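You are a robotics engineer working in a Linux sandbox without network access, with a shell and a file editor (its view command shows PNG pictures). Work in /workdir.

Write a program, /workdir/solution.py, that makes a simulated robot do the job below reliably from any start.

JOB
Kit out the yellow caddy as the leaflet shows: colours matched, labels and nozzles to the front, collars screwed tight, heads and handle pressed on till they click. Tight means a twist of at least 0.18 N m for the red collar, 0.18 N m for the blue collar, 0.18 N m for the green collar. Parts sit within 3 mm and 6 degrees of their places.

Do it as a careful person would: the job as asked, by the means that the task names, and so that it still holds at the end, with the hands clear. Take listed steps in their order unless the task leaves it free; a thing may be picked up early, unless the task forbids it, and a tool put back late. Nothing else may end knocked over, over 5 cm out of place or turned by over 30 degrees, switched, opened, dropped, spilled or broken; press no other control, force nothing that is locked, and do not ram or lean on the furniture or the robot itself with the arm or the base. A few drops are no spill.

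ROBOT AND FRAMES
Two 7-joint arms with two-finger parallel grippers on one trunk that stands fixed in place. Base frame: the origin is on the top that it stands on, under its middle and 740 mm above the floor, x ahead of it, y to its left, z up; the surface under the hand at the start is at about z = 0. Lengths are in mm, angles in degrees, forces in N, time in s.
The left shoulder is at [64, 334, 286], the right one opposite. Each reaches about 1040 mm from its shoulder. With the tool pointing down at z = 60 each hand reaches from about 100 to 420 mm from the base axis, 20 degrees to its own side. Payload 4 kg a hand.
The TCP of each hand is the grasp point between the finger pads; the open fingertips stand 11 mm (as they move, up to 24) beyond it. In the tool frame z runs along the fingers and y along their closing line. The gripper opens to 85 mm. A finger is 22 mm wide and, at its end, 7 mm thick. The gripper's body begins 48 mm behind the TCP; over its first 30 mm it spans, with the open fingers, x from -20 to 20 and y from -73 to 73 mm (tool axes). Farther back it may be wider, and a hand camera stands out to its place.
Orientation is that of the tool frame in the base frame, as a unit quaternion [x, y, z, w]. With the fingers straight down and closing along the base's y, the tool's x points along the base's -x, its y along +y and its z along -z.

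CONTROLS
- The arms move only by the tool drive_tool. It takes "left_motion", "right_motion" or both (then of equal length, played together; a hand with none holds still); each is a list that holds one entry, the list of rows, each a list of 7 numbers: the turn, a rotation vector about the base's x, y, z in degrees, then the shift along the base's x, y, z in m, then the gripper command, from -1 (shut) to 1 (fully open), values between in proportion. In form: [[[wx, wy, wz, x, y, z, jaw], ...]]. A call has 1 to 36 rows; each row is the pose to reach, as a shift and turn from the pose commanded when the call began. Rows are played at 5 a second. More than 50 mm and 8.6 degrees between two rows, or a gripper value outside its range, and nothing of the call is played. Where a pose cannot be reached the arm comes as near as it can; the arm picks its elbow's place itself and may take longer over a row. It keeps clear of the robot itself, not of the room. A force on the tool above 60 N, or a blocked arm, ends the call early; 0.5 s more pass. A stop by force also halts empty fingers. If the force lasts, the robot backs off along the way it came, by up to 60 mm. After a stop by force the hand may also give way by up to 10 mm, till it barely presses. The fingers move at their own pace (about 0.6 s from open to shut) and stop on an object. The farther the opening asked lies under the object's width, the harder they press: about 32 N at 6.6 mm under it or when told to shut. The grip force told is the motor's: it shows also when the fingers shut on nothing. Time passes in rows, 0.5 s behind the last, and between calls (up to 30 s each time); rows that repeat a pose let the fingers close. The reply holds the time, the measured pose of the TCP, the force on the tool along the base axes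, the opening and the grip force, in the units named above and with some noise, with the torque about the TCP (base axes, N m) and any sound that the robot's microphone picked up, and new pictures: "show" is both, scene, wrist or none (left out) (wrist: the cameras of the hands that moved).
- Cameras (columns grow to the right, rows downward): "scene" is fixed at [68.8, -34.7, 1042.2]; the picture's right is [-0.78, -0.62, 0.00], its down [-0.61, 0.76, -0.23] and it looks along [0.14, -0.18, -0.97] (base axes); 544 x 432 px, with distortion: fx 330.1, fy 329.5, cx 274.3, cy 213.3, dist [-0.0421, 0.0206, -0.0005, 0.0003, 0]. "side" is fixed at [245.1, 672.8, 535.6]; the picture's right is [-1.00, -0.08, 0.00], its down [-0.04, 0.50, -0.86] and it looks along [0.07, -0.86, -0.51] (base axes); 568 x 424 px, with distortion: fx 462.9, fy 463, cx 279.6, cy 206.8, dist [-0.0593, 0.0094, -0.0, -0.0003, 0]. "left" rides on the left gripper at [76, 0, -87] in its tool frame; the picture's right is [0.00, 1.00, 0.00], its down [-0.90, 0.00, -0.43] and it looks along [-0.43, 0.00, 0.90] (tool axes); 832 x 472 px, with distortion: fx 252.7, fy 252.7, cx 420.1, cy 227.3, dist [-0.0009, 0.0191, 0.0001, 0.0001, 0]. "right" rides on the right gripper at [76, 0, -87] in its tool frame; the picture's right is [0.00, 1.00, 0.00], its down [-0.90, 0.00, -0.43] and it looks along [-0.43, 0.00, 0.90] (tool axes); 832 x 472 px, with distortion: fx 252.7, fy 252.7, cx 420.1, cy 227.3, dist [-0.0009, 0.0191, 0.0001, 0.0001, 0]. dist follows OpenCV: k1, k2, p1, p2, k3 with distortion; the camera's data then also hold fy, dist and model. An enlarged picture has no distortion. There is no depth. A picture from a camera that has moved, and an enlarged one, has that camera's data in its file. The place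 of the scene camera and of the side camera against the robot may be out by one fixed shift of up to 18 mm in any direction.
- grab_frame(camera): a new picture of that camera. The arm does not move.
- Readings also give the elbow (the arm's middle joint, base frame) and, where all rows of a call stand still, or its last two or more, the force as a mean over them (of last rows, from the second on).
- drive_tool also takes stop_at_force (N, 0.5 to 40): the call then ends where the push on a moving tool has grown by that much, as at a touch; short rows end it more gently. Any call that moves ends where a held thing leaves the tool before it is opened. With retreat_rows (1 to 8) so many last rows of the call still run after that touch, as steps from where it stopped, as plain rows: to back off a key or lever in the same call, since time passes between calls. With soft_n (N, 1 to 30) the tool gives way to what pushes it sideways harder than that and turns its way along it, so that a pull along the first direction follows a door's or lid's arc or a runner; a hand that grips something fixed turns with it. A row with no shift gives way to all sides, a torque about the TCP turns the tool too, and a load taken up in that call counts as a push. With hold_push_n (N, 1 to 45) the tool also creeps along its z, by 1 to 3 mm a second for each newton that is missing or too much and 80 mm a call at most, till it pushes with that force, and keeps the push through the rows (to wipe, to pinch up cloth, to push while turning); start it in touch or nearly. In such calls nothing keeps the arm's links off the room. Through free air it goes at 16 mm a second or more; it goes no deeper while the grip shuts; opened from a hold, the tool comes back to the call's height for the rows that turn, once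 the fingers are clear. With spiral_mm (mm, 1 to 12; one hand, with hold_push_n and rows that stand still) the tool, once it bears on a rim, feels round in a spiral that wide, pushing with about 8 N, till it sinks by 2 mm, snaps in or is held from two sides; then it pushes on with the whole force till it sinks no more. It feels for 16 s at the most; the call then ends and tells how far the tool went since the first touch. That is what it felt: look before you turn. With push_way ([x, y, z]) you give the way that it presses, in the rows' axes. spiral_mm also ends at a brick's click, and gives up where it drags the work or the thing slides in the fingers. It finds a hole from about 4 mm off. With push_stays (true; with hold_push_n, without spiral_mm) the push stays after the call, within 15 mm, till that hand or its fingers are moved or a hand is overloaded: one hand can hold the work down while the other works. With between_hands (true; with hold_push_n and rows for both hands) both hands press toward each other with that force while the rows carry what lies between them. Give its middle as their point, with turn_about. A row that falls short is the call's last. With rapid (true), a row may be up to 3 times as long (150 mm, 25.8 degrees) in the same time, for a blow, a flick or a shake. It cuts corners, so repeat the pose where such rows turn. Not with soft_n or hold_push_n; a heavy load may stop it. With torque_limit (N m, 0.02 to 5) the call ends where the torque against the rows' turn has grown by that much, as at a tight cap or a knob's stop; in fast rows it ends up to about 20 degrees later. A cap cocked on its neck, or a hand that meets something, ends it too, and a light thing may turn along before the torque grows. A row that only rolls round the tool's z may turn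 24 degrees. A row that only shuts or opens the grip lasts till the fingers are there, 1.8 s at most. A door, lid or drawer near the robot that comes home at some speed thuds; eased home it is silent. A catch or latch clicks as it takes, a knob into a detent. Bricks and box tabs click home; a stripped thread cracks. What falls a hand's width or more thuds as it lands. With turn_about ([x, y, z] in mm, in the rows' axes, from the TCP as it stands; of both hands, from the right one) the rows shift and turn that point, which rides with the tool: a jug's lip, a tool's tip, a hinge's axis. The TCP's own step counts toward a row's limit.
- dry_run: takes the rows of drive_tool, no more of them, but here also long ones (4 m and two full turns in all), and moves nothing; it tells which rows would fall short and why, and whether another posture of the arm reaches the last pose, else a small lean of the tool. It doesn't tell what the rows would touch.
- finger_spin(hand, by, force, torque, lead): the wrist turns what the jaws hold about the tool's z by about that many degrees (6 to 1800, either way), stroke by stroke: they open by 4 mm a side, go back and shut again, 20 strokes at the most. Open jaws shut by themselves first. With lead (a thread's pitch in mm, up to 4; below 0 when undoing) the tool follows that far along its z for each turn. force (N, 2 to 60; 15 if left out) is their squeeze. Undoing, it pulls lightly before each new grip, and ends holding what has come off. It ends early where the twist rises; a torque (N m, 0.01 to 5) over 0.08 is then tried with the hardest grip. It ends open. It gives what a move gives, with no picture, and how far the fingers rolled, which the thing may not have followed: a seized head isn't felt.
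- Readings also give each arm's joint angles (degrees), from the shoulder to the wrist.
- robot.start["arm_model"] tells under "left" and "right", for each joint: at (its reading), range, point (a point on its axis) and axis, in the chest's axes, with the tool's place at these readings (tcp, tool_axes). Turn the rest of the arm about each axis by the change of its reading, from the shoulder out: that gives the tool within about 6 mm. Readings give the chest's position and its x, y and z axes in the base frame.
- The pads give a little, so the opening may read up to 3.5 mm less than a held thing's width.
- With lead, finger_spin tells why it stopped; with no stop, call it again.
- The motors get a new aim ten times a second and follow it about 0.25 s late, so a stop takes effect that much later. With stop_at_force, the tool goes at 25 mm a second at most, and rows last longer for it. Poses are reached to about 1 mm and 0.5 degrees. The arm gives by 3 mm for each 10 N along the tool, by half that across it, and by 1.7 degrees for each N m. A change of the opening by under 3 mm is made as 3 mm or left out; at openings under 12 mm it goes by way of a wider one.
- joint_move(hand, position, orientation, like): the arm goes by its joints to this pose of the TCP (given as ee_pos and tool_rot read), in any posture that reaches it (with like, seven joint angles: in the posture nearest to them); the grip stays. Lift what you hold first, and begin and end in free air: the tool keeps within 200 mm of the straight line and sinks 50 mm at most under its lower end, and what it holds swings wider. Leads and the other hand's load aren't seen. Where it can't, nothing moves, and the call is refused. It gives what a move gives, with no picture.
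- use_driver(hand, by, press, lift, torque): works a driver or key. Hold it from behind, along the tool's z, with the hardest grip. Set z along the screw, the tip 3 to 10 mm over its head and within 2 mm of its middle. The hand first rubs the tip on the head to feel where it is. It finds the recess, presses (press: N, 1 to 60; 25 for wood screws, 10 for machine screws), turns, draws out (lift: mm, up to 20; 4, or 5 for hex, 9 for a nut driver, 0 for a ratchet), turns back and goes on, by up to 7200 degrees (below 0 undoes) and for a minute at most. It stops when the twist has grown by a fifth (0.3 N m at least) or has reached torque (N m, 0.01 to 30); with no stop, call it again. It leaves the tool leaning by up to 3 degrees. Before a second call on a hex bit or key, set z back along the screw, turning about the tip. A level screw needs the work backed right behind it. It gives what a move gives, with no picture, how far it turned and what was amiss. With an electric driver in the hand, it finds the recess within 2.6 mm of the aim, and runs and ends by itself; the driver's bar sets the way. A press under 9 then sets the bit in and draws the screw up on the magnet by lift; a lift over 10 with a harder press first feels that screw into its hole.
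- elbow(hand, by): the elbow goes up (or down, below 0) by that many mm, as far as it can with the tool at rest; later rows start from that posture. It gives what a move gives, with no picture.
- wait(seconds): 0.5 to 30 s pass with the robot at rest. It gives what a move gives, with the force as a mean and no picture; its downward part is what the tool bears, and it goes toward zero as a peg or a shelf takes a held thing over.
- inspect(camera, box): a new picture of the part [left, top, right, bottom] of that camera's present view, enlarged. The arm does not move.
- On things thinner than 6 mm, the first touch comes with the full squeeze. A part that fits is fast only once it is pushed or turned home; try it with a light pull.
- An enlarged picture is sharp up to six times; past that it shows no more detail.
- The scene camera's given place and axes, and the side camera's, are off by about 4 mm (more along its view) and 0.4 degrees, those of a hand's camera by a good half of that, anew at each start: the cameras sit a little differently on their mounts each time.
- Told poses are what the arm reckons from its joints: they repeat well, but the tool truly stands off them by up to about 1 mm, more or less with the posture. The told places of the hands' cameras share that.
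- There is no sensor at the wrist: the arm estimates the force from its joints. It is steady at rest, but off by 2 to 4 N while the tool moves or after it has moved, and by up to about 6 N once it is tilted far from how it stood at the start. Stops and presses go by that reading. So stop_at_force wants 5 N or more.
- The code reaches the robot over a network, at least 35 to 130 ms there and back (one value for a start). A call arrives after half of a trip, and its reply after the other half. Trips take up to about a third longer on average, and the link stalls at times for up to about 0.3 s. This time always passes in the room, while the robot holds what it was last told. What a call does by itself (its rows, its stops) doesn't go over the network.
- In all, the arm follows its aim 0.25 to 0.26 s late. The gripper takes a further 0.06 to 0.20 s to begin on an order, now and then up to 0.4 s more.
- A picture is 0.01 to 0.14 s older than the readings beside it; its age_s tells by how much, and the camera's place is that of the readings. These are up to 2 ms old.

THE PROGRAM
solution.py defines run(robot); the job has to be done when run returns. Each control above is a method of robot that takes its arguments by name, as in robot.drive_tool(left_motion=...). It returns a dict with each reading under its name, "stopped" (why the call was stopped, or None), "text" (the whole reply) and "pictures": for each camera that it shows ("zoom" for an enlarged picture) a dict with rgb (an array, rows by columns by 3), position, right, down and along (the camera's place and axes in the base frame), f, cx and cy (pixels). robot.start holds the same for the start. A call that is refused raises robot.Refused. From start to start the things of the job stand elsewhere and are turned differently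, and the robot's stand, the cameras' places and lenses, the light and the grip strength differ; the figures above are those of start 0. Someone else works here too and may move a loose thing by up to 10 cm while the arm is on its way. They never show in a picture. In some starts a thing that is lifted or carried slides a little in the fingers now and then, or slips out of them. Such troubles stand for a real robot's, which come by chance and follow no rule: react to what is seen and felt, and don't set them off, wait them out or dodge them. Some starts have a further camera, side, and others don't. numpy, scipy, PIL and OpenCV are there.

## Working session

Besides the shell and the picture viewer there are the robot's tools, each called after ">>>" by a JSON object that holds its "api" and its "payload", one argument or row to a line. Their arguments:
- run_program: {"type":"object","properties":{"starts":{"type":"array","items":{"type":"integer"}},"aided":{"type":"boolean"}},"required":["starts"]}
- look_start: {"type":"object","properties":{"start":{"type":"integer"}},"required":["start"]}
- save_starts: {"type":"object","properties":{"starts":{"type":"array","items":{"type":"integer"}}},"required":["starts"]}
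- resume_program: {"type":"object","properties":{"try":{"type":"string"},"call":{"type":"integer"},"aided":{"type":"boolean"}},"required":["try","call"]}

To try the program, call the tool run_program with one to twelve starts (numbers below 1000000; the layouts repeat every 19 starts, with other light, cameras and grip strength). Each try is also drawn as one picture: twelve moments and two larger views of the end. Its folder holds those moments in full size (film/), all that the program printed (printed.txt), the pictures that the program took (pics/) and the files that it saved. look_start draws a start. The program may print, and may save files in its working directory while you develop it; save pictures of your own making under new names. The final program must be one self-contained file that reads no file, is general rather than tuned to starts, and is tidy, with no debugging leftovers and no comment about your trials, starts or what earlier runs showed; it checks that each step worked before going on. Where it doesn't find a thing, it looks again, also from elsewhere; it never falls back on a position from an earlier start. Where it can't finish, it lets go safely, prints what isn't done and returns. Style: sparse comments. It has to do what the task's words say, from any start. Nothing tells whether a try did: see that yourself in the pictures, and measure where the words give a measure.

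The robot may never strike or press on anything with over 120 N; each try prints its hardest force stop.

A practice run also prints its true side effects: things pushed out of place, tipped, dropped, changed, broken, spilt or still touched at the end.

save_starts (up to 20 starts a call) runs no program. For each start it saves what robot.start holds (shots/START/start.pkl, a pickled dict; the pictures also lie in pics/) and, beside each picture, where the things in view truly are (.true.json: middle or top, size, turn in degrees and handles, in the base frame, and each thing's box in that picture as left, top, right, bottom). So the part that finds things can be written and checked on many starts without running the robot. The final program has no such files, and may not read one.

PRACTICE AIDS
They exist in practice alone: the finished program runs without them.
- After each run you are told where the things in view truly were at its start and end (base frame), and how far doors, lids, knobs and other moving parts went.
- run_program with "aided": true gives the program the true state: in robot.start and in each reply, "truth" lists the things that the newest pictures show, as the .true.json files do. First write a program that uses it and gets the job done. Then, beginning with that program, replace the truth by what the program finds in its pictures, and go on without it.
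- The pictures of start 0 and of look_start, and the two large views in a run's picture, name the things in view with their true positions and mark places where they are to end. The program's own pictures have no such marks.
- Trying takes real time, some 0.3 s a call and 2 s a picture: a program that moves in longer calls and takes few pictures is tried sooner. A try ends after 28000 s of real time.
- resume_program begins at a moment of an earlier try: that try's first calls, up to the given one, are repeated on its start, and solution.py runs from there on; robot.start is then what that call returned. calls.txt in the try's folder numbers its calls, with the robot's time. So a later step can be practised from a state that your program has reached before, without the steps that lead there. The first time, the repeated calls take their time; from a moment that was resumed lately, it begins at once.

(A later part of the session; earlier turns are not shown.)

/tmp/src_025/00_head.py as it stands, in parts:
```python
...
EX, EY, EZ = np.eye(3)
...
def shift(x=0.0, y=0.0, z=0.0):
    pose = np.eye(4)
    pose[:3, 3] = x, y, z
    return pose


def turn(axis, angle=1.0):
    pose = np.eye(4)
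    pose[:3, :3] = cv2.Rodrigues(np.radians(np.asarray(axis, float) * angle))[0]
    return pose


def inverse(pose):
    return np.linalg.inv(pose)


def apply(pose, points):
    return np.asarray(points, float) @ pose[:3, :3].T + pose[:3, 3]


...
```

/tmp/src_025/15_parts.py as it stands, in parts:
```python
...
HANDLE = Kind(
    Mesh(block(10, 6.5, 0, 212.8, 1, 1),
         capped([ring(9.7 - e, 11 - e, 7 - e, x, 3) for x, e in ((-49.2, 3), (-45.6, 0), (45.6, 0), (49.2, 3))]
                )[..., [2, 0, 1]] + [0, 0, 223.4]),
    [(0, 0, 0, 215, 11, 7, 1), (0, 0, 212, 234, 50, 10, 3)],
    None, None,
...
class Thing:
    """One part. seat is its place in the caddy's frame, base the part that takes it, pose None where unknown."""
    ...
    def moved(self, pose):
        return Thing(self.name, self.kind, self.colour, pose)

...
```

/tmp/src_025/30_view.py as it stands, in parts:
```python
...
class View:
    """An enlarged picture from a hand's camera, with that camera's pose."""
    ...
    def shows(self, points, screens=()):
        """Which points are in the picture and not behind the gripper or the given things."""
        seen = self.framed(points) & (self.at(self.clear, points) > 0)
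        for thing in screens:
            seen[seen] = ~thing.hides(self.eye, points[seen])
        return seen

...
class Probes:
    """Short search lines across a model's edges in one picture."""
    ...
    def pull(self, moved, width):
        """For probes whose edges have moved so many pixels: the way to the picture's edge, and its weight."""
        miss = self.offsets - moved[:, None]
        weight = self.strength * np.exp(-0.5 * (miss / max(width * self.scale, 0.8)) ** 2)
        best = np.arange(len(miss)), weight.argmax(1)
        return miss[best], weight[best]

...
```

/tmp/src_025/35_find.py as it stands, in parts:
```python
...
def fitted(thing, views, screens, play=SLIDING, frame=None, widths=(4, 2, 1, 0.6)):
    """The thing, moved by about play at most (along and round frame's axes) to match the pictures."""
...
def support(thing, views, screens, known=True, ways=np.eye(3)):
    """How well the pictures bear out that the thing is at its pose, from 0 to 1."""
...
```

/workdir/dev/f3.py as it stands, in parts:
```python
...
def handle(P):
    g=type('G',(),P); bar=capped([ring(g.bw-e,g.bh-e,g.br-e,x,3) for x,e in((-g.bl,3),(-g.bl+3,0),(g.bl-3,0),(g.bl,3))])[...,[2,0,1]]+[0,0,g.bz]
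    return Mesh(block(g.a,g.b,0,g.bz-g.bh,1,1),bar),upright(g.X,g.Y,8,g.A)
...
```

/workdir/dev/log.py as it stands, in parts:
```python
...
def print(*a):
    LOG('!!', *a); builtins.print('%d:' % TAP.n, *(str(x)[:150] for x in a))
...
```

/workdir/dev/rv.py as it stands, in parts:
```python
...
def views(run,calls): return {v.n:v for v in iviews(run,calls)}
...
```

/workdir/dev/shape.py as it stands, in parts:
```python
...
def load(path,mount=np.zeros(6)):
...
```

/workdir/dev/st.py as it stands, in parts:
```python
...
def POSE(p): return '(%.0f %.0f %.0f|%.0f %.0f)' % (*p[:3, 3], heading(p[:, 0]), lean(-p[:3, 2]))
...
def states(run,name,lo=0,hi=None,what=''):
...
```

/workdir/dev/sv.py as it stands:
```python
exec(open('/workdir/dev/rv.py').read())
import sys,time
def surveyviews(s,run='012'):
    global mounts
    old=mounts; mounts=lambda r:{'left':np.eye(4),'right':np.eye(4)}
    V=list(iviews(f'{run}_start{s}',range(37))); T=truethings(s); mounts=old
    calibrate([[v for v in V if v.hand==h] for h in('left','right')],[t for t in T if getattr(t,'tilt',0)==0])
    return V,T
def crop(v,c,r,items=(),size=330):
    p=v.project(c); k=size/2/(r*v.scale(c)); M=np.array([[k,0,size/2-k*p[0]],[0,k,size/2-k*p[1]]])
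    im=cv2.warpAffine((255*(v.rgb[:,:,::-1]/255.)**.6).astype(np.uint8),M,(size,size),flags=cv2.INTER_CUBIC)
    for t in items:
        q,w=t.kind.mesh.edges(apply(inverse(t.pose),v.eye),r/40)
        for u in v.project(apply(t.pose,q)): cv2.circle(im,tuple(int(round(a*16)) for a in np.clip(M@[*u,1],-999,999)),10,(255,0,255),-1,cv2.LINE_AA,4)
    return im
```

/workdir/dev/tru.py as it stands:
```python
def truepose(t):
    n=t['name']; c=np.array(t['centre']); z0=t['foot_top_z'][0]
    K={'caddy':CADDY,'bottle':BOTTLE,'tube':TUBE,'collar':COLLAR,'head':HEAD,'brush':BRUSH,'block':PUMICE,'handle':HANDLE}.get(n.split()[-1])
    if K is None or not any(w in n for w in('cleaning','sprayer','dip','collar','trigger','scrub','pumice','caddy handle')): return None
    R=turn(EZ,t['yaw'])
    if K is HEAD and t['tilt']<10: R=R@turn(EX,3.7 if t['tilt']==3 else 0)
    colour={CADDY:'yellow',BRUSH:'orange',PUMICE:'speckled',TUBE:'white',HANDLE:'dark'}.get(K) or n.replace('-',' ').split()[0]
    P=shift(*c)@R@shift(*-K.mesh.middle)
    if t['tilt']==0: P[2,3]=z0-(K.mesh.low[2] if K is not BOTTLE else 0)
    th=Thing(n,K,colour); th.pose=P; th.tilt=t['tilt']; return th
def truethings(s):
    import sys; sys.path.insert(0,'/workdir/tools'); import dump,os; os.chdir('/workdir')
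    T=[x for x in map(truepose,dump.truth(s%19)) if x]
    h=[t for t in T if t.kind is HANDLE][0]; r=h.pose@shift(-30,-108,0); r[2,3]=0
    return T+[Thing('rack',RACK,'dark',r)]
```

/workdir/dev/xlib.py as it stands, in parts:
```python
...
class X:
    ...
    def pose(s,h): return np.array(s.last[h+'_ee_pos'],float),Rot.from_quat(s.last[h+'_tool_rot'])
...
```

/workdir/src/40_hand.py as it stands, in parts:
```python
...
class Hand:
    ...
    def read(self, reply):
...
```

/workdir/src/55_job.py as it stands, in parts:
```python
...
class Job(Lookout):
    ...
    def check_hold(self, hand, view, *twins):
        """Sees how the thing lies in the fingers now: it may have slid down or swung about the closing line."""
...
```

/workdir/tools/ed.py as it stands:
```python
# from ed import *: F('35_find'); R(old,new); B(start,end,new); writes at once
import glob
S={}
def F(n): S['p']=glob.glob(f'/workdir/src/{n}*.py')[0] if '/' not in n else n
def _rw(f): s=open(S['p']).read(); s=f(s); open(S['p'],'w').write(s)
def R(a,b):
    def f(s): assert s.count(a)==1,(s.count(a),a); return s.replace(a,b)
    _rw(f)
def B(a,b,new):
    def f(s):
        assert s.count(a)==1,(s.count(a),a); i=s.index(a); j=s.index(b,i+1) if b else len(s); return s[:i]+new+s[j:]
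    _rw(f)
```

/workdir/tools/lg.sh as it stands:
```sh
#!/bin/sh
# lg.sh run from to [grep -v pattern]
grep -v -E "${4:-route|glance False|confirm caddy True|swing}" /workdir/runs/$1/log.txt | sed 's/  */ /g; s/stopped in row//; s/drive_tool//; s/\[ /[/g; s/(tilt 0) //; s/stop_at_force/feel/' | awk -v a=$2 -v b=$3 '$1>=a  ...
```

```bash
cd /workdir; tools/lg.sh 026_start69 36 245 | grep -v "blue\|green" | cut -c1-200 | head -70; python3 tools/odd.py runs/026_start6[278] runs/026_start7* | cut -c1-200 | head -40
```

```text
37 spot caddy True at [292. 158.7 27.5] yaw -86 lean 0.0 ERR [-1. 0.7 -1.5] -0.4 sup 0.59
37 spot red collar True at [152.4 -122.1 18.6] yaw 0 lean 0.0 ERR [0.4 0.9 -0.4] -0.0 sup 0.58
37 spot parts tray True at [251.9 -147.6 68.7] yaw -104 lean 0.0 sup 0.56
37 spot red head True at [207.1 -201.3 46.6] yaw -104 lean 3.7 ERR [0.1 1.7 0.6] 0.2 (tilt 3) sup 0.69
37 spot red dip tube True at [280.2 -220.6 88.7] yaw -82 lean 0.0 ERR [0.2 0.4 0.7] 0.0 sup 0.58
37 spot handle True at [349.4 -203. 125.1] yaw -104 lean 0.0 ERR [-0.6 0. 0.1] 0.4 sup 0.70
37 spot red bottle True at [118.9 436.4 71.2] yaw -164 lean 0.0 ERR [-0.1 1.4 1.2] -90.8 sup 0.59 cpu 4
37 spot brush True at [419.8 281.1 59. ] yaw 0 lean 0.0 ERR [0.8 1.1 0. ] 0.0 sup 0.75
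37 spot pumice block True at [388.8 417.6 37. ] yaw 126 lean 0.8 ERR [-0.2 0.6 -1. ] 0.4 sup 0.68 cpu 3
37 spot red head True at [207.1 -201.3 46.6] yaw -104 lean 3.7 ERR [0.1 1.7 0.6] 0.4 (tilt 3) sup 0.74
37 spot pumice block True at [388.8 417.7 37. ] yaw 126 lean 0.8 ERR [-0.2 0.7 -1. ] 0.2 sup 0.68
37 survey [0.34, -0.84, -6.21, 0.13, 0.21, -0.01] [-2.09, 0.89, -2.68, 0.06, 0.22, -0.09][[0.0, 0.0, -1.5, -1.5], [0.0, 0.0, -1.5, -1.5], [1.2, 0.0, -1.5, -1.5]] cpu 47
52 .  {'feel': 12} left [303.3, 362.2, 96.2] F [-0.5, 0.6, -0.6] w 70.4 []
64 elbow {'hand': 'left', 'by': 61.32377084289214} -38.2 None
71 .  {'feel': 7} left [258.7, 64.9, 109.2] F [-0.6, -0.1, 0.6] w 54.0 [' 10 (left hand): FORCE']
74 elbow {'hand': 'left', 'by': 61.08777761045596} -39.4 None
82 elbow {'hand': 'left', 'by': 20.378983086679867} -14.0 None
99 elbow {'hand': 'right', 'by': 57.11897251472718} -17.9 None
127 elbow {'hand': 'left', 'by': 78.10859562306665} -33.5 None
130 .  {'feel': 12} left [82.7, 198.1, 96.6] F [-0.5, -0.7, 0.0] w 70.4 []
142 .  {'feel': 7} left [259.4, 156.4, 108.5] F [-0.1, 0.4, 0.9] w 54.0 [' 10 (left hand): FORCE']
165 confirm red bottle True at [119. 435.5 71.2] yaw -164 lean 0.0 ERR [0. 0.5 1.2] -90.8 sup 0.69
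167 elbow {'hand': 'right', 'by': 82.89327752111902} -28.1 None
169 elbow {'hand': 'right', 'by': 70.16197111281116} -19.0 None
173 spot red bottle False at [119. 435.5 71.2] yaw -164 lean 0.0 ERR [0. 0.5 1.2] -90.8 sup 0.04
173 confirm red bottle False at [119. 435.5 71.2] yaw -164 lean 0.0 ERR [0. 0.5 1.2] -90.8 sup 0.07
173 !! Setback: the red bottle is no longer where it was
221 spot red bottle True at [119.5 435.7 71.2] yaw -163 lean 0.0 ERR [0.5 0.7 1.2] -90.2 sup 0.66 cpu 6
225 elbow {'hand': 'right', 'by': 69.1164825286678} -25.8 None
227 elbow {'hand': 'right', 'by': 88.32280909799158} -35.6 None
228 spot red bottle True at [119.2 435.8 71.1] yaw -163 lean 0.0 ERR [0.2 0.8 1.1] -90.2 sup 0.61 cpu 8
231 confirm red bottle True at [119.2 435.3 71.1] yaw -164 lean 0.0 ERR [0.2 0.3 1.1] -90.7 sup 0.69
233 elbow {'hand': 'right', 'by': 80.97077611474182} -26.4 None
235 elbow {'hand': 'right', 'by': 70.22617654807273} -17.8 None
239 spot red bottle False at [119.2 435.3 71.1] yaw -164 lean 0.0 ERR [0.2 0.3 1.1] -90.7 sup 0.04
239 confirm red bottle False at [119.2 435.3 71.1] yaw -164 lean 0.0 ERR [0.2 0.3 1.1] -90.7 sup 0.08
239 !! Setback: the red bottle is no longer where it was
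== 026_start62 ['718', '1132']
177 confirm caddy True at [233.1 173.3 27.5] yaw 90 lean 0.0 ERR [-2.9 0.3 -1.5] -0.5 sup 0.74
250 inspect green dip tube True at [273.8 266. 107.3] yaw -30 lean 0.1 ERR [-1.2 -0. 4.3] -0.0 sup 0.44
285 inspect green dip tube True at [273.6 266.2 111.9] yaw -30 lean 0.1 ERR [-1.4 0.2 8.9] -0.0 sup 0.45
295 check_hold green dip tube at [274.9 266.6 251.5] yaw -45 lean 0.6 ERR [-0.1 0.6 0.5] -0.0 (tilt 1) sup 0.63 [0.2 0. 8.4 -0.6 -0.3 -0.1]
308 inspect green dip tube True at [274. 265.8 113.3] yaw -45 lean 0.2 ERR [-0. -0.2 10.3] -0.0 sup 0.43
685 check_hold handle at [192.5 177.5 200.4] yaw -91 lean 2.8 ERR [-0.5 5.5 -1.6] 0.3 sup 0.64 [-1. -0.1 1.7 -0.1 2.7 0.2]
695 check_hold handle at [193.2 171.7 215.7] yaw -90 lean 2.0 ERR [-0.8 0.7 0.7] -0.0 (tilt 2) sup 0.61 [0.7 0.1 -2.7 -0. -2.5 -0.2]
== 026_start67 ['665', '1117']
163 inspect blue bottle True at [283. 30.7 86.1] yaw -92 lean 0.5 ERR [0. -0.3 4.1] 0.4 sup 0.69
168 spot parts tray True at [302.4 -281. 68.7] yaw -106 lean 0.0 sup 0.57
231 inspect green dip tube True at [280.1 -62.4 106.3] yaw 73 lean 0.1 ERR [-0.9 0.6 3.3] -0.0 sup 0.53
522 confirm pumice block True at [148.1 62. 45.5] yaw -10 lean 0.0 ERR [0.1 3. 7.5] -0.8 sup 0.50
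533 check_hold pumice block at [358.6 -65.3 104.6] yaw 88 lean 2.4 ERR [1.6 -0.3 0.6] -0.2 sup 0.77 [-0.4 0.3 7. 0.1 -2.6 -0.4]
== 026_start68 ['698', '1137']
240 inspect blue dip tube True at [267.4 105.9 110.4] yaw -23 lean 0.3 ERR [0.4 -0.1 7.4] 0.0 sup 0.43
606 confirm caddy True at [302.7 110.9 27.5] yaw -83 lean 0.1 ERR [-2.3 -0.1 -1.5] -0.2 sup 0.76
== 026_start70 ['778', '1214']
519 . {'hold_push_n': 45} left [214.5, 100.9, 186.8] F [-2.5, 5.7, 38.8] w 23.6 []
520 . {'hold_push_n': 45} left [214.7, 100.5, 181.2] F [-3.0, 7.7, 46.1] w 23.6 []
531 . {'hold_push_n': 45} left [215.2, 99.8, 224.2] F [-1.3, 6.2, 45.4] w 0.0 []
532 . {'hold_push_n': 45} left [215.3, 99.7, 224.2] F [-1.1, 6.7, 43.7] w 0.0 []
633 confirm caddy True at [246.9 11.3 27.5] yaw -90 lean 0.0 ERR [-4.1 0.3 -1.5] 0.3 sup 0.79
633 inspect pumice block True at [290.4 -81. 48. ] yaw 89 lean 0.4 ERR [-3.6 0. -2. ] -1.1 sup 0.73
668 check_hold handle at [289.2 14.5 203. ] yaw -90 lean 1.7 ERR [1.2 3.5 -0. ] -0.1 sup 0.58 [-0.2 -0. -0. 0.2 1.5 0.3]
673 check_hold handle at [293.6 12. 202.8] yaw -89 lean 0.3 ERR [0.6 3. -0.2] -0.2 (tilt 1) sup 0.52 [0. -0. 0. -0. -0. -0.1]
683 check_hold handle at [294.9 10.4 212.5] yaw -90 lean 0.4 ERR [0.9 3.4 -0.5] 0.2 (tilt 2) sup 0.51 [0. 0. -0. -0.1 -0.1 -0.1]
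691 . {'feel': 7} right [293.1, 8.6, 288.2] F [1.2, -0.4, 1.1] w 19.9 [' 4 (right hand): FORCE']
695 . {'feel': 7} right [293.4, 12.5, 287.9] F [0.2, -0.9, 2.3] w 19.9 [' 4 (right hand): FORCE']
699 . {'feel': 7} right [295.1, 11.0, 288.0] F [0.5, -1.6, 2.3] w 19.9 [' 4 (right hand): FORCE']
702 . {'feel': 7} right [291.2, 11.5, 287.8] F [0.0, -0.8, 1.8] w 19.9 [' 4 (right hand): FORCE']
708 check_hold handle at [293.5 10.1 222.2] yaw -90 lean 0.3 ERR [0.5 3.1 -0.8] 0.2 (tilt 1) sup 0.52 [-0.1 0. -0. -0.1 -0.2 -0. ]
716 . {'feel': 7} right [292.7, 16.1, 246.3] F [0.1, -0.9, 0.7] w 19.9 []
723 inspect handle True at [293.4 11.8 133.7] yaw -90 lean 0.3 ERR [0.4 0.8 4.7] 0.4 sup 0.80
== 026_start71 ['616', '1052']
141 check_hold blue bottle at [266. 19.3 135.9] yaw -91 lean 1.4 ERR [0. 0.3 1.9] 0.3 (tilt 1) sup 0.89 [0.4 0.2 6.6 0. -1.2 0.2]
417 check_hold blue head at [256.7 19.8 223.6] yaw -89 lean 2.9 ERR [-0.3 -0.2 1.6] -0.0 (tilt 1) sup 0.69 [-0.4 0.2 -0.1 -0.3 2.6 -0.8]
441 check_hold green head at [255.6 -72.3 224.1] yaw -90 lean 2.9 ERR [-1.4 -0.3 2.1] -0.8 (tilt 1) sup 0.68 [-0.2 -0.2 -0. -0.1 3.1 -0.1]
442 confirm green collar False at [266.7 -72. 145.6] yaw -90 lean 0.1 ERR [0.7 0. -0.4] -0.0 sup 0.08
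```

```bash
cd /workdir; export OMP_NUM_THREADS=1 OPENBLAS_NUM_THREADS=1; tools/lg.sh 026_start69 150 173 xxxx | cut -c1-160; cat > /tmp/t1.py <<'E'
exec(open('/workdir/dev/st.py').read())
V=views('026_start69',[165,170,171,172])
print(V.keys())
ims=[cv2.resize(v.rgb[:,:,::-1],(700,398)) for v in V.values()]
cv2.imwrite('/tmp/a.png',np.vstack([np.hstack(ims[:2]),np.hstack(ims[2:4])]))
for job,a,n in states('026_start69','confirm',165,173,'red bottle'): print(n,a[0].label_votes)
E
python3 /tmp/t1.py;  tools/lg.sh 026_start70 510 540 | cut -c1-200
```

```text
160 route right (309 317 300|87 15) cost 21 z [420.5 300.3] q3 0
165 glance False sup 0.69
165 confirm red bottle True at [119. 435.5 71.2] yaw -164 lean 0.0 ERR [0. 0.5 1.2] -90.8 sup 0.69
165 route right (99 212 300|146 15) cost 19 z [299.8 380.3] q3 -21
167 elbow {'hand': 'right', 'by': 82.89327752111902} -28.1 None
169 elbow {'hand': 'right', 'by': 70.16197111281116} -19.0 None
173 spot red bottle False at [119. 435.5 71.2] yaw -164 lean 0.0 ERR [0. 0.5 1.2] -90.8 sup 0.04
173 glance False sup 0.06
173 confirm red bottle False at [119. 435.5 71.2] yaw -164 lean 0.0 ERR [0. 0.5 1.2] -90.8 sup 0.07
173 !! Setback: the red bottle is no longer where it was
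173 route right (370 -330 420|-0 10) cost 21 z [360.4 420. ] q3 -19
dict_keys([165, 170, 171, 172])
165 [ 0.   0.  -1.5 -1.5]
173 [ 0.   0.  -1.5 -1.5]
512 check_hold red head at [204. 102.3 232.3] yaw -90 lean 0.4 ERR [0. -0.7 1.3] -0.7 (tilt 1) sup 0.66 [-0. -0.2 -0. 0.2 -0.3 0.4]
513 confirm red collar True at [213.2 102.6 146. ] yaw -90 lean 0.1 ERR [0.2 0.6 -0. ] 0.0 sup 0.64
516 .  {'feel': 7} left [213.0, 102.5, 206.3] F [-0.4, 0.0, 3.4] w 24.0 []
517 .  {'hold_push_n': 25} left [213.9, 101.9, 196.4] F [-1.0, 2.6, 23.6] w 24.0 []
518 .  {'hold_push_n': 35} left [214.3, 101.1, 196.1] F [-1.8, 5.5, 36.2] w 24.0 []
519 .  {'hold_push_n': 45} left [214.5, 100.9, 186.8] F [-2.5, 5.7, 38.8] w 23.6 []
520 .  {'hold_push_n': 45} left [214.7, 100.5, 181.2] F [-3.0, 7.7, 46.1] w 23.6 []
521 .  {'hold_push_n': 4} left [213.8, 102.5, 181.5] F [-0.7, 0.4, 3.8] w 23.6 []
528 .  {'feel': 7} left [212.8, 102.1, 225.2] F [0.5, -0.3, 4.1] w 0.0 [' 8 (left hand): FORCE']
529 .  {'hold_push_n': 25} left [214.2, 101.1, 224.2] F [-0.1, 2.8, 26.7] w 0.0 []
530 .  {'hold_push_n': 35} left [214.5, 100.4, 224.5] F [-0.3, 4.1, 33.5] w 0.0 []
531 .  {'hold_push_n': 45} left [215.2, 99.8, 224.2] F [-1.3, 6.2, 45.4] w 0.0 []
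532 .  {'hold_push_n': 45} left [215.3, 99.7, 224.2] F [-1.1, 6.7, 43.7] w 0.0 []
533 .  {'hold_push_n': 4} left [213.7, 102.0, 224.4] F [1.6, 0.3, 4.3] w 0.0 []
538 inspect red head True at [203.2 101.3 170.4] yaw -89 lean 0.3 ERR [0.2 0.3 -0.6] 0.4 (tilt 1) sup 0.76
538 install ======== red head done=True
```

View /tmp/a.png

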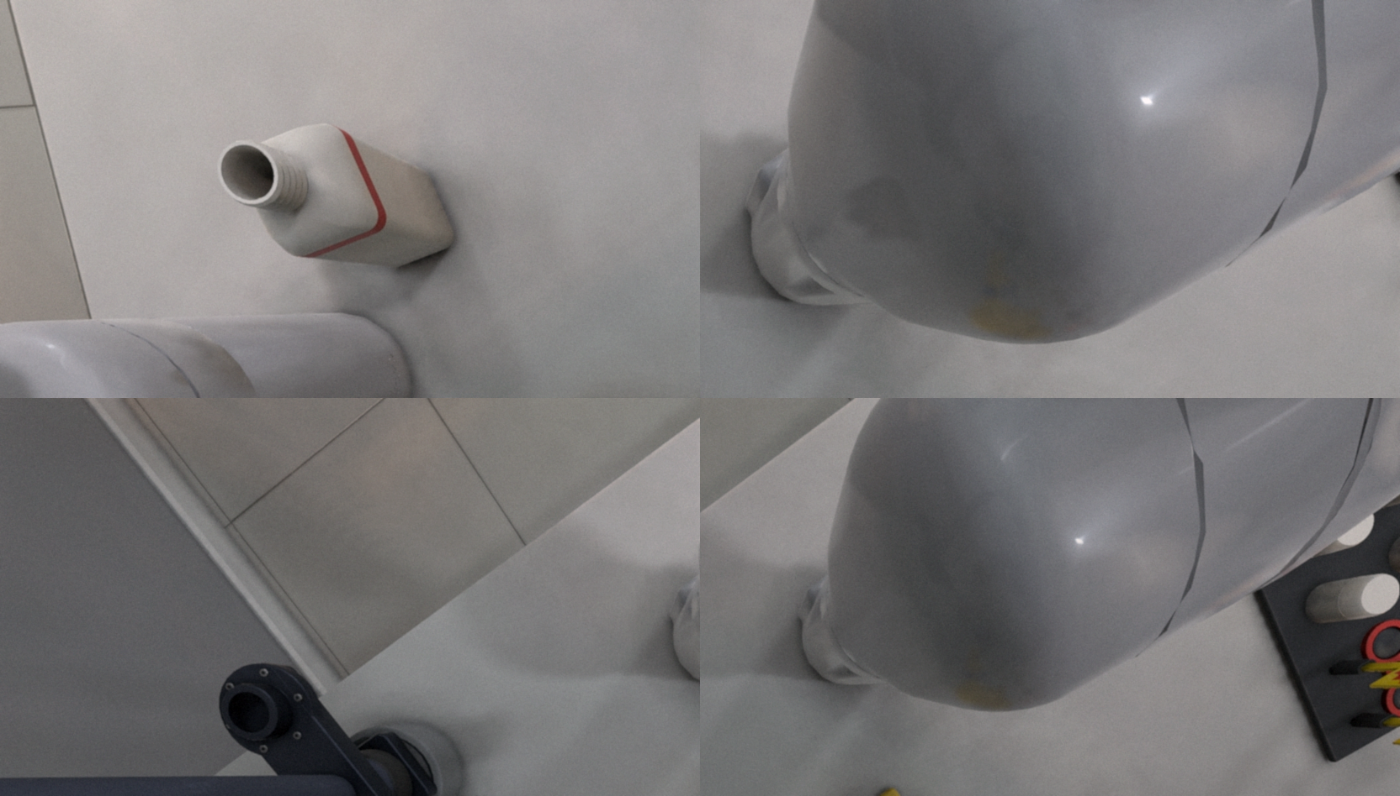

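```bash
cd /workdir; export OMP_NUM_THREADS=1 OPENBLAS_NUM_THREADS=1; grep -h "hold_push_n': 25" runs/026_start70/log.txt | cut -c1-150; grep "check_hold handle" runs/02[56]*/log.txt | sed 's/  */ /g; s/runs.//; s/.log.txt//; s/check_hold handle at//' | cut -c1-170; cat > /tmp/t1.py <<'E'
exec(open('/workdir/dev/st.py').read())
ims=[]
for run,lo,hi in (('026_start62',685,685),('026_start70',668,673),('026_start71',1,9999)):
  for job,a,n in states(run,'check_hold',lo,hi,'handle'):
    h,v,tw=a
    job.check_hold(h,v,tw)
    t0=h.held.moved(tw.tool@job.first_hold)
    ims.append(np.vstack([crop(v,apply(v.tool@job.first_hold,[0,0,130]),55,[h.held],size=380),crop(tw,apply(t0.pose,[0,0,130]),55,[t0],size=380)]))
    print(run,n,POSE(h.pose))
cv2.imwrite('/tmp/a.png',np.hstack(ims[:4]))
E
python3 /tmp/t1.py
```

```text
 451   797   . drive_tool {'hold_push_n': 25} left [213.9, 9.8, 195.7] F [-2.8, 7.4, 25.5] w 24.0 ['heard: snap']
 478   833   . drive_tool {'hold_push_n': 25} left [212.2, -83.5, 195.5] F [-3.9, 4.3, 20.9] w 24.0 ['heard: snap']
 517   878   . drive_tool {'hold_push_n': 25} left [213.9, 101.9, 196.4] F [-1.0, 2.6, 23.6] w 24.0 []
 529   899   . drive_tool {'hold_push_n': 25} left [214.2, 101.1, 224.2] F [-0.1, 2.8, 26.7] w 0.0 []
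 717  1132   . drive_tool {'hold_push_n': 25} right [293.3, 14.7, 243.4] F [-0.4, -8.5, 24.7] w 19.9 ['heard: snap']
025_start61: 689 1077  [347.2 132.8 203.7] yaw -91 lean 0.5 ERR [ 0.2 -0.2 0.7] 0.4 (tilt 0) sup 0.65 [ 0.2 -0.1 0. 0.1 0.5 -0.4]
025_start62: 690 1065  [192.4 181.8 201.2] yaw -91 lean 4.5 ERR [-0.6 8.8 -0.8] 0.3 (tilt 0) sup 0.60 [-0.5 -0. 1.4 0.2 4.4 0.2]
025_start62: 700 1073  [192.6 178.4 209.4] yaw -91 lean 2.4 ERR [-1.4 11.4 -4.6] -0.9 (tilt 4) sup 0.55 [-0.5 -0.5 3.3 -0. 2.2 0.6]
025_start63: 550 928  [235.6 28.1 202.6] yaw -175 lean 0.7 ERR [-0.4 0.1 0.6] 0.1 (tilt 0) sup 0.69 [-0.1 0.1 0. 0.2 0.5 0.2]
025_start64: 659 1085  [268.2 59.7 203. ] yaw -87 lean 0.2 ERR [-0.8 0.7 -0. ] -0.0 (tilt 0) sup 0.66 [-0.1 -0.1 -0. 0. 0.4 0.2]
025_start65: 534 899  [331.4 -33.5 203.3] yaw -3 lean 0.5 ERR [ 0.4 -0.5 0.3] -0.1 (tilt 0) sup 0.67 [-0.1 0.1 -0. -0.5 0.3 -0.1]
025_start66: 670 1106  [347. 119.5 202.1] yaw -90 lean 0.1 ERR [1. 0.5 0.1] -0.1 (tilt 0) sup 0.70 [-0.2 0. -0.1 -0.3 0.3 -0.1]
026_start62: 685 1091  [192.5 177.5 200.4] yaw -91 lean 2.8 ERR [-0.5 5.5 -1.6] 0.3 (tilt 0) sup 0.64 [-1. -0.1 1.7 -0.1 2.7 0.2]
026_start62: 695 1100  [193.2 171.7 215.7] yaw -90 lean 2.0 ERR [-0.8 0.7 0.7] -0.0 (tilt 2) sup 0.61 [ 0.7 0.1 -2.7 -0. -2.5 -0.2]
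026_start67: 625 1064  [364.1 28.8 202.5] yaw -92 lean 1.2 ERR [0.1 1.8 0.5] -0.4 (tilt 0) sup 0.60 [-0.1 0. -0.1 -0. 1.2 -0.1]
026_start67: 635 1074  [364.3 24.9 212.4] yaw -93 lean 0.5 ERR [-0.7 0.9 0.4] 0.4 (tilt 1) sup 0.60 [-0. 0. -0. 0. -0.6 0.1]
026_start68: 669 1094  [345.4 115.6 202.7] yaw 96 lean 0.3 ERR [ 0.4 -0.4 -0.3] -0.5 (tilt 0) sup 0.70 [-0.1 -0. 0. -0. 0.2 0.1]
026_start70: 668 1086  [289.2 14.5 203. ] yaw -90 lean 1.7 ERR [ 1.2 3.5 -0. ] -0.1 (tilt 0) sup 0.58 [-0.2 -0. -0. 0.2 1.5 0.3]
026_start70: 673 1090  [293.6 12. 202.8] yaw -89 lean 0.3 ERR [ 0.6 3. -0.2] -0.2 (tilt 1) sup 0.52 [ 0. -0. 0. -0. -0. -0.1]
026_start70: 683 1098  [294.9 10.4 212.5] yaw -90 lean 0.4 ERR [ 0.9 3.4 -0.5] 0.2 (tilt 2) sup 0.51 [ 0. 0. -0. -0.1 -0.1 -0.1]
026_start70: 708 1121  [293.5 10.1 222.2] yaw -90 lean 0.3 ERR [ 0.5 3.1 -0.8] 0.2 (tilt 1) sup 0.52 [-0.1 0. -0. -0.1 -0.2 -0. ]
026_start71: 588 1011  [345.7 20.2 202.7] yaw -90 lean 0.2 ERR [-0.3 0.2 0.7] -0.0 (tilt 0) sup 0.68 [-0.2 -0. -0.1 -0.2 0.2 0.2]
026_start62 685 (194 174 316|90 0)
026_start70 668 (289 12 318|90 7)
026_start70 673 (293 13 317|91 9)
026_start71 588 (346 20 316|90 7)
```

View /tmp/a.png

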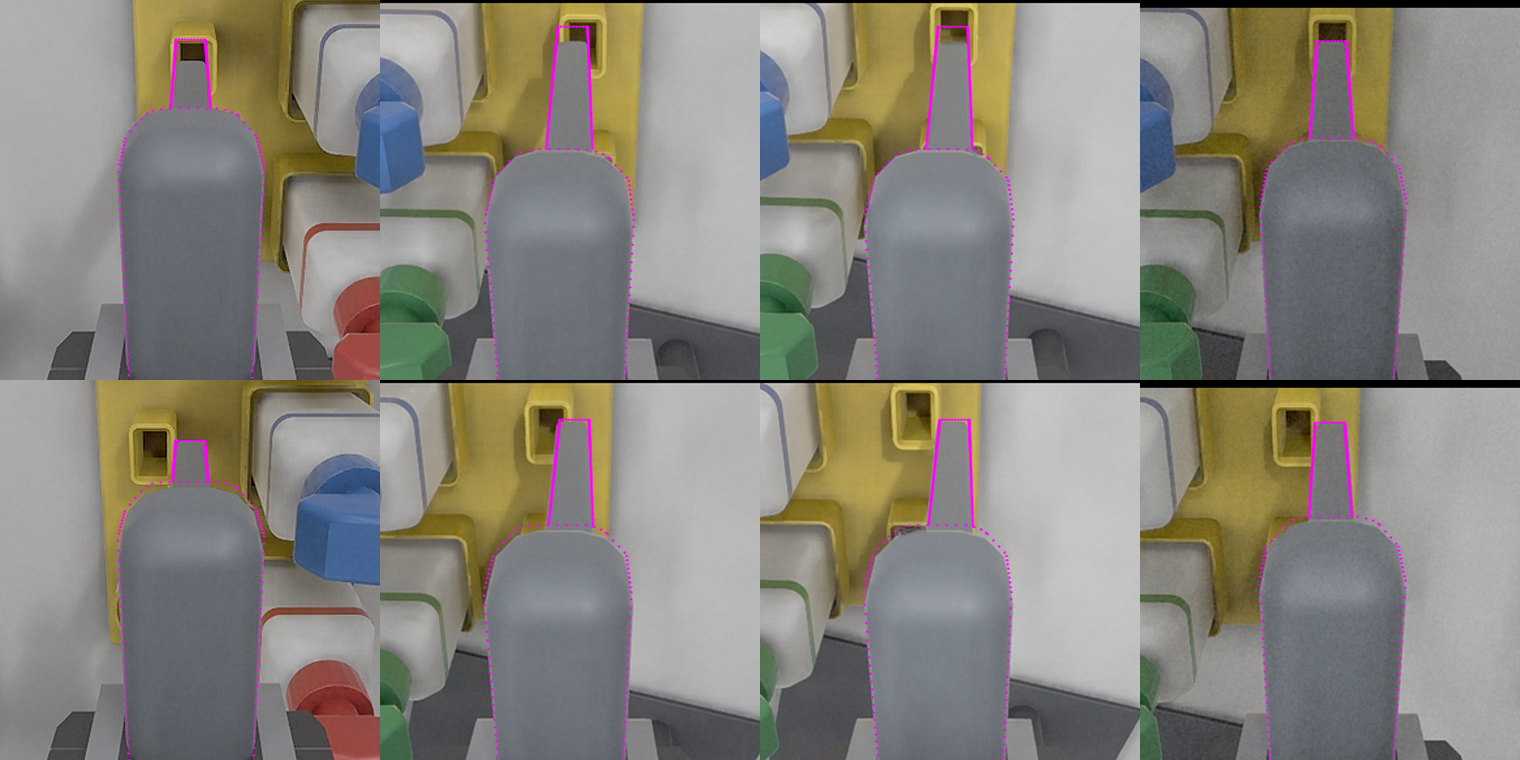

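```bash
cd /workdir; export OMP_NUM_THREADS=1 OPENBLAS_NUM_THREADS=1; cat > dev/hhold.py <<'E'
# handle check_hold against perturbed priors; error = foot offset against the unperturbed first hold refined by truth
exec(open('/workdir/dev/st.py').read())
import glob,os
if not os.path.exists('/tmp/hh.pkl') or len(sys.argv)>1 and sys.argv[1]=='new':
    C=[]
    for run in sorted(glob.glob('/workdir/runs/02[5-9]_*')+glob.glob('/workdir/runs/03*')):
        run=os.path.basename(run)
        for job,a,n in states(run,'check_hold',1,9999,'handle'):
            h,v,tw=a
            if v.truth: C.append((run,n,vars(v),vars(tw),job.first_hold,job.origin,[x for x in v.truth if 'caddy handle' in x['name']][0]['centre']))
    pickle.dump(C,open('/tmp/hh.pkl','wb'))
C=pickle.load(open('/tmp/hh.pkl','rb')); rng=np.random.default_rng(0)
def mk(d): v=View.__new__(View); vars(v).update(d); return v
class O: pass
for run,n,v,tw,fh,origin,c in C:
    v,tw=mk(v),mk(tw); out=[]
    for k in range(4):
        job=Job.__new__(Job); h=O(); h.held=Thing('handle',HANDLE,'dark',v.tool@fh); h.hold=fh
        s,a=(rng.uniform(0,9),rng.uniform(-12,12)) if k else (0,0)
        job.first_hold=shift(z=10)@inverse(shift(z=s)@turn(EY,a))@shift(z=-10)@fh; job.origin=origin
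        t0=time.time(); job.check_hold(h,v,tw)
        foot=apply(inverse(v.tool@fh),h.held.pose[:3,3]); mid=(h.held.middle-c)@(v.tool@fh)[:3,:3]
        out.append('mid %4.1f foot %4.1f %4.1f |'%(mid[0],foot[0],foot[2]) if not k else '(%.0f %3.0f) %4.1f %4.1f'%(s,a,foot[0],foot[2]))
    print(run[-2:],n,*out,'%.1fs'%(time.time()-t0))
E
head -5 dev/shape.py; python3 dev/hhold.py
```

```text
import pickle,glob
for f in sorted(glob.glob('/workdir/src/*.py'))+['/workdir/dev/tru.py']: exec(compile(open(f).read(),f,'exec'))
np.set_printoptions(precision=2,suppress=True,linewidth=150)
def load(path,mount=np.zeros(6)):
    import re
61 689 mid  0.2 foot -2.1  0.0 | (6  -6) -2.3  1.2 (0 -12) -6.6 -2.0 (7  10) 36.5 10.4 0.3s
62 690 mid -8.9 foot -16.2  0.6 | (5   6) -1.0  3.7 (5  10) -0.9  3.1 (7 -12) -5.9 -0.7 0.4s
62 700 mid -11.7 foot -24.2 -3.3 | (8 -11) -1.7  5.4 (7  -8) -0.9  5.0 (8   1) -1.0  5.6 0.3s
63 550 mid  0.3 foot -1.7 -0.0 | (3  -2) -7.1 -1.8 (0  -9) -1.7 -0.2 (6   4) -1.7 -0.6 0.3s
64 659 mid -0.7 foot -1.3  0.1 | (6  -3) -1.6  0.9 (9  12) -1.6  1.7 (6   4) 13.2  6.5 0.3s
65 534 mid  0.4 foot -1.2  0.1 | (6  -3) -1.4  1.4 (1   5) -1.4  1.2 (5  -5) -1.4  1.0 0.3s
66 670 mid -0.4 foot -0.9  0.1 | (4   9) -1.0  0.2 (8  -3) -1.0  0.2 (5  -4) -1.2  1.7 0.3s
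62 685 mid -5.5 foot -9.3 -1.5 | (5  -4) -0.6  1.7 (4   9) -0.7  2.3 (2   3) -0.3  2.0 0.3s
62 695 mid -0.7 foot -0.5  1.0 | (1   8) -0.5  1.3 (7  -6) -0.9  3.0 (8 -11) -0.1 -1.5 0.4s
67 625 mid -1.8 foot -4.5  0.1 | (3  -8) -1.5  2.5 (4   7) -1.5  2.6 (2 -11) -1.6  2.2 0.4s
67 635 mid -0.9 foot -2.3  0.1 | (4  -7) -1.6  2.3 (1   2) -0.9  0.9 (3   4) -0.9  2.6 0.3s
68 669 mid -0.5 foot -0.7 -0.0 | (2  11) -0.7 -1.0 (3  -9) -0.5 -1.4 (6  10) -0.6 -1.4 0.3s
70 668 mid -3.5 foot -5.7  0.2 | (4  11) -1.5  2.5 (4  -2) -0.9  2.7 (6  12) -1.4  3.3 0.3s
70 673 mid -3.0 foot -5.7  0.2 | (9  -1) -1.1  6.0 (7  -0) -0.6  4.0 (5   7) -0.4  2.6 0.3s
70 683 mid -3.4 foot -5.4  0.2 | (4   6)  5.1  3.8 (6  10) -0.6  4.3 (1   5)  1.3  1.1 0.3s
70 708 mid -3.0 foot -4.4  0.1 | (8  11) -0.8  6.0 (0   9) -7.7 -0.6 (9  11) -1.0  5.8 0.3s
71 588 mid -0.2 foot -0.7  0.1 | (1  11) -0.8  1.0 (8   8) -1.2  2.0 (4  -6) -7.0  0.8 0.3s
```

```bash
cd /workdir; export OMP_NUM_THREADS=1 OPENBLAS_NUM_THREADS=1; PYTHONPATH=tools python3 - <<'E'
from ed import *
F('55')
R("""            match = fitted(guess, [view], [], play, pads, (2, 1.2, 0.7, 0.4))
""","""            match = fitted(guess, [view], [], np.maximum(play, slack), pads, (2, 1.2, 0.7, 0.4))
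""")
R("""
        def tried(slide, tilt, play):
""","""        # The handle's foot is so far off that a small error at the bar must not be taken for a tilt.
        slack, tilts = ([1, 0, 1, 0, 0, 0], range(-20, 21, 2)) if thing.kind is HANDLE else (0, (0, -4, 4, -9, 9, -16, 16, -26, 26))

        def tried(slide, tilt, play):
""")
R("for tilt in (0, -4, 4, -9, 9, -16, 16, -26, 26)]","for tilt in tilts]")
E
python3 dev/hhold.py
```

```text
61 689 mid -0.1 foot -2.3  1.0 | (6  -6) -2.3  0.7 (0 -12) -2.1 -0.1 (7  10) 36.4 10.4 0.6s
62 690 mid -1.2 foot -0.4  0.8 | (5   6) 21.5  6.1 (5  10) 39.4  8.9 (7 -12) -0.5  0.9 0.7s
62 700 mid -0.3 foot -0.1  0.5 | (8 -11)  0.0 -0.4 (7  -8)  0.1 -1.0 (8   1) -1.1  7.3 0.7s
63 550 mid  0.4 foot -1.6 -0.2 | (3  -2) -7.6  1.4 (0  -9) -7.1 -1.5 (6   4) 14.6  5.6 0.8s
64 659 mid -0.7 foot -1.4  0.9 | (6  -3) -1.4  0.5 (9  12) 42.5 13.1 (6   4) 13.3  5.7 0.7s
65 534 mid  0.4 foot -1.2  0.6 | (6  -3) -1.4  1.3 (1   5) 20.2  2.8 (5  -5) -1.4  1.0 0.8s
66 670 mid -0.4 foot -0.9  0.5 | (4   9) -0.8 -0.2 (8  -3) -0.8 -0.1 (5  -4) -0.9  0.1 0.8s
62 685 mid -1.4 foot -0.3  0.4 | (5  -4) -0.2 -0.6 (4   9) 35.6  6.9 (2   3) -0.1  1.6 0.7s
62 695 mid -0.3 foot -0.3  0.3 | (1   8) 30.5  3.5 (7  -6) -0.2 -0.6 (8 -11) -0.2 -0.3 0.8s
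67 625 mid -0.6 foot -2.0  0.7 | (3  -8) -1.5  2.4 (4   7) 42.5  5.8 (2 -11) -1.6  1.8 0.8s
67 635 mid -0.5 foot -1.3  0.7 | (4  -7) -1.5  1.0 (1   2) -1.0  1.1 (3   4) -0.8  2.3 0.8s
68 669 mid -0.2 foot -0.7 -0.2 | (2  11) 41.1  6.3 (3  -9) -0.6 -1.4 (6  10) 39.8  9.3 0.8s
70 668 mid -1.2 foot -1.1  0.9 | (4  11) -0.3  1.4 (4  -2) -0.5  1.5 (6  12) 47.2 11.5 0.7s
70 673 mid -0.2 foot  0.1  0.6 | (9  -1) -0.4  2.8 (7  -0) -0.3  2.1 (5   7) -0.3  2.4 0.7s
70 683 mid -1.2 foot -1.1  1.1 | (4   6) -0.1  2.2 (6  10) -0.2  2.1 (1   5)  1.5  1.7 0.8s
70 708 mid -2.7 foot -3.8  0.9 | (8  11) 46.1 13.5 (0   9) -0.5  0.2 (9  11) 44.8 13.7 0.7s
71 588 mid -0.1 foot -0.7  0.5 | (1  11) 43.0  6.3 (8   8) -0.8  0.7 (4  -6) -0.8  0.7 0.8s
```

```bash
cd /workdir; export OMP_NUM_THREADS=1 OPENBLAS_NUM_THREADS=1; PYTHONPATH=tools python3 - <<'E'
from ed import *
F('35')
R("""def tint(thing,""",'''def foot_support(handle, view):
    """How well the lower edge of the handle's stem shows, from 0 to 1."""
    points = apply(handle.pose, [(x, y, 0) for x in (-10, 10) for y in range(-5, 6)])
    weights = Probes(view, points, handle.pose[:3, 1], 2).pull(np.zeros(len(points)), 0.85)[1]
    return view.shows(points, [handle]) @ weights / 11


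def tint(thing,''')
F('55')
R("""            return odds * support(match, [view], [], ways=pads[:3, ::2].T), match
""","""            if thing.kind is HANDLE:
                odds *= 1 + foot_support(match, view) / 2
            return odds * support(match, [view], [], ways=pads[:3, ::2].T), match
""")
E
python3 dev/hhold.py; grep -h "check_hold handle" runs/01[4-9]*/log.txt runs/02[0-4]*/log.txt | sed 's/.*ERR//; s/  */ /g' | awk '{print}' | head -30
```

```text
61 689 mid -0.1 foot -2.3  1.0 | (6  -6) -2.3  0.7 (0 -12) -2.1 -0.1 (7  10) -2.4  1.1 0.7s
62 690 mid -1.2 foot -0.4  0.8 | (5   6) -0.2 -0.2 (5  10) -0.5  1.2 (7 -12) -0.5  0.9 0.9s
62 700 mid -0.3 foot -0.1  0.5 | (8 -11)  0.0 -0.4 (7  -8)  0.1 -0.9 (8   1) -1.1  7.3 0.8s
63 550 mid  0.4 foot -1.6 -0.2 | (3  -2) -7.6  1.4 (0  -9) -7.1 -1.5 (6   4) -1.6 -0.7 0.8s
64 659 mid -0.7 foot -1.4  0.9 | (6  -3) -1.4  0.5 (9  12) -1.4  0.4 (6   4) -1.5  0.8 0.8s
65 534 mid  0.4 foot -1.2  0.6 | (6  -3) -1.4  1.3 (1   5) 20.2  2.8 (5  -5) -1.4  2.1 0.9s
66 670 mid -0.4 foot -0.9  0.5 | (4   9) -0.8 -0.2 (8  -3) -0.8 -0.0 (5  -4) -0.9  0.1 0.9s
62 685 mid -1.4 foot -0.3  0.4 | (5  -4) -0.2 -0.6 (4   9) -0.3  0.5 (2   3) -0.1  1.6 0.8s
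62 695 mid -0.3 foot -0.3  0.3 | (1   8) -0.2 -0.2 (7  -6) -0.2 -0.6 (8 -11) -0.2 -0.3 0.9s
67 625 mid -0.1 foot -1.3 -0.1 | (3  -8) -1.5  2.4 (4   7) 42.2  8.6 (2 -11) -1.5  2.2 1.0s
67 635 mid -0.5 foot -1.3  0.7 | (4  -7) -1.5  2.5 (1   2) -1.0  1.1 (3   4) -0.8  2.3 0.8s
68 669 mid -0.2 foot -0.7 -0.2 | (2  11) 41.1  6.3 (3  -9) -0.5 -1.4 (6  10) 39.8  9.3 0.8s
70 668 mid -0.9 foot -0.3  1.3 | (4  11) -0.4  2.4 (4  -2) -0.5  2.6 (6  12) 47.2 11.5 0.7s
70 673 mid -0.2 foot  0.1  0.6 | (9  -1) -0.4  2.8 (7  -0) -0.3  2.1 (5   7) -0.3  2.4 0.8s
70 683 mid -0.7 foot  0.0  1.4 | (4   6) -0.1  2.2 (6  10) -0.2  2.1 (1   5) -0.0  1.6 0.8s
70 708 mid -1.1 foot  1.5 -5.0 | (8  11) 46.1 13.5 (0   9) -0.5  0.2 (9  11) 47.5 12.3 0.8s
71 588 mid -0.1 foot -0.7  0.5 | (1  11) -0.6  0.2 (8   8) -0.8  0.7 (4  -6) -0.8  0.8 0.9s
 [-0.2 -1.1 0.4] -0.3 (tilt 0) sup 0.78 [-0.1 -0.1 -0. 0.1 0.2 -0. ]
 [-0. 0.6 -0.2] 0.2 (tilt 0) sup 0.66 [ 0.1 -0. -0. 0.3 0.5 -0.2]
 [ 0.8 -0.8 -2.5] -0.3 (tilt 0) sup 0.68 [-0.1 -0. 5.4 -0.1 0.6 -0.1]
 [ 0.6 -0.3 -1.6] -0.2 (tilt 0) sup 0.67 [ 0.2 0.2 -1.3 0. -0. -0.1]
 [0.1 0.2 1. ] -0.0 (tilt 1) sup 0.66 [-0.2 0.1 -0.1 0.1 0.2 0.4]
 [-0.2 0.3 -0.2] -0.3 (tilt 0) sup 0.65 [-0.2 0.1 -0.1 0.2 0.5 -0.1]
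 [-1. 1.7 -0.4] 0.5 (tilt 0) sup 0.66 [-0.1 -0.1 -0. -0.1 0.1 -0.2]
 [-1. 9.7 -0.7] 0.5 (tilt 0) sup 0.62 [-0.1 0.1 0.8 0.2 5.1 -0.2]
 [ 0.4 1.7 -1.2] -0.7 (tilt 5) sup 0.64 [-0.6 -0.3 0.2 -0.3 -3.8 0.6]
 [-0.8 6.6 -0.4] 0.3 (tilt 1) sup 0.63 [ 0.5 0.3 -0.9 0.5 2.5 -0.7]
 [ 0.3 2.9 -1.8] -0.2 (tilt 4) sup 0.64 [-0.6 0.1 0.8 -0.3 -2.1 -0. ]
 [ 2.7 0.8 -2.4] -0.0 (tilt 0) sup 0.66 [-0.8 0.1 2.4 -0.1 2. 0.4]
 [-0.1 1. 0.8] -0.0 (tilt 2) sup 0.65 [ 0.8 0.2 -2.4 0. -1.8 0.1]
 [-0.7 0.9 0.6] -0.4 (tilt 0) sup 0.64 [-0.3 -0.2 -0.1 -0.2 0.1 0.3]
 [-0.4 -1.1 -0.2] 0.6 (tilt 0) sup 0.64 [-0.1 -0.1 -0. 0.3 0.2 -0.2]
 [-1.2 2. 4.5] 0.2 (tilt 0) sup 0.66 [ 0.1 0.3 0. -0. 0.4 0.2]
 [-1.4 1.7 1.9] -0.1 (tilt 0) sup 0.65 [-0.4 -0.2 3. -0.2 0. -0.2]
 [ 0.4 -0.1 -0.2] 0.8 (tilt 0) sup 0.66 [ 0. 0. -0. 0.3 0.2 -0.6]
 [-1.4 -0.7 -0.3] 0.0 (tilt 0) sup 0.68 [-0. -0.1 -0. 0.3 0.2 0.2]
 [ 0.6 2.6 -0.3] 0.4 (tilt 0) sup 0.64 [ 0. -0.1 0. -0.1 1.3 -0.2]
 [ 0.4 2.7 -0.1] 0.5 (tilt 1) sup 0.59 [ 0. -0.1 -0. 0.1 0.3 -0.1]
 [-1.1 0.3 0.2] -0.4 (tilt 0) sup 0.66 [-0.2 0.2 -0. 0.1 0.2 0.2]
 [ 0.1 -0. -0.4] -0.4 (tilt 0) sup 0.64 [-0.1 -0.1 -0. 0.1 0.3 -0.2]
 [ 0.4 0.5 -0.1] 0.4 (tilt 0) sup 0.64 [-0.1 0. -0. 0.2 0.3 -0.2]
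```

```bash
cd /workdir; export OMP_NUM_THREADS=1 OPENBLAS_NUM_THREADS=1; PYTHONPATH=tools python3 - <<'E'
from ed import *
F('55')
R("odds *= 1 + foot_support(match, view) / 2","odds *= 0.55 * (1 + foot_support(match, view))")
F('dev/hhold.py')
R("rng.uniform(-12,12))","rng.uniform(-12,12)*(k>1))")
E
python3 dev/hhold.py
```

```text
61 689 mid -0.1 foot -2.3  1.0 | (6  -0) -3.2  5.4 (0 -12) -2.1 -0.1 (7  10) -2.4  1.1 0.7s
62 690 mid -1.2 foot -0.4  0.8 | (5   0) -1.3  5.5 (5  10) -0.5  1.3 (7 -12) -0.5  0.9 0.8s
62 700 mid -0.3 foot -0.1  0.5 | (8  -0) -1.3  7.2 (7  -8)  0.1 -0.9 (8   1) -1.1  7.3 0.7s
63 550 mid  0.4 foot -1.6 -0.2 | (3  -0) -2.1  2.1 (0  -9) -7.1 -1.5 (6   4) -7.2 -1.1 0.7s
64 659 mid -0.7 foot -1.4  0.9 | (6  -0) -2.3  5.2 (9  12) -1.4  0.4 (6   4) -1.5  0.8 0.8s
65 534 mid  0.4 foot -1.2  0.6 | (6  -0) -1.4  1.3 (1   5) 20.2  2.8 (5  -5) -1.4  2.1 0.9s
66 670 mid -0.4 foot -0.9  0.5 | (4   0) -1.4  2.9 (8  -3) -0.8 -0.0 (5  -4) -0.9  0.1 0.9s
62 685 mid -1.4 foot -0.3  0.4 | (5  -0) -0.4  1.1 (4   9) -0.3  0.5 (2   3) -0.1  1.6 0.8s
62 695 mid -0.3 foot -0.3  0.3 | (1   0) -0.3  0.5 (7  -6) -0.3  0.2 (8 -11) -0.3  0.5 0.8s
67 625 mid -0.1 foot -1.3 -0.1 | (3  -0) -1.5  2.5 (4   7) 42.2  8.6 (2 -11) -1.5  2.2 0.9s
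67 635 mid -0.5 foot -1.3  0.7 | (4  -0) -1.6  2.7 (1   2) -1.0  1.1 (3   4) -0.8  2.3 0.8s
68 669 mid -0.2 foot -0.7 -0.2 | (2   0) -0.8  0.6 (3  -9) -0.5 -1.4 (6  10) 39.8  9.3 0.8s
70 668 mid -0.9 foot -0.3  1.3 | (4   0) -0.8  2.9 (4  -2) -0.5  2.6 (6  12) 47.2 11.5 0.8s
70 673 mid -0.2 foot  0.2  1.4 | (9  -0) -0.3  2.6 (7  -0) -0.3  2.1 (5   7) -0.3  2.4 0.9s
70 683 mid -0.7 foot  0.0  1.4 | (4   0) -0.2  2.6 (6  10) -0.2  2.1 (1   5) -0.0  1.6 0.9s
70 708 mid -1.1 foot  1.5 -5.0 | (8   0) -0.2  3.0 (0   9)  1.4 -4.5 (9  11) 47.5 12.3 0.8s
71 588 mid -0.1 foot -0.7  0.5 | (1   0) -0.8  1.0 (8   8) -0.8  0.7 (4  -6) -0.8  0.8 1.0s
```

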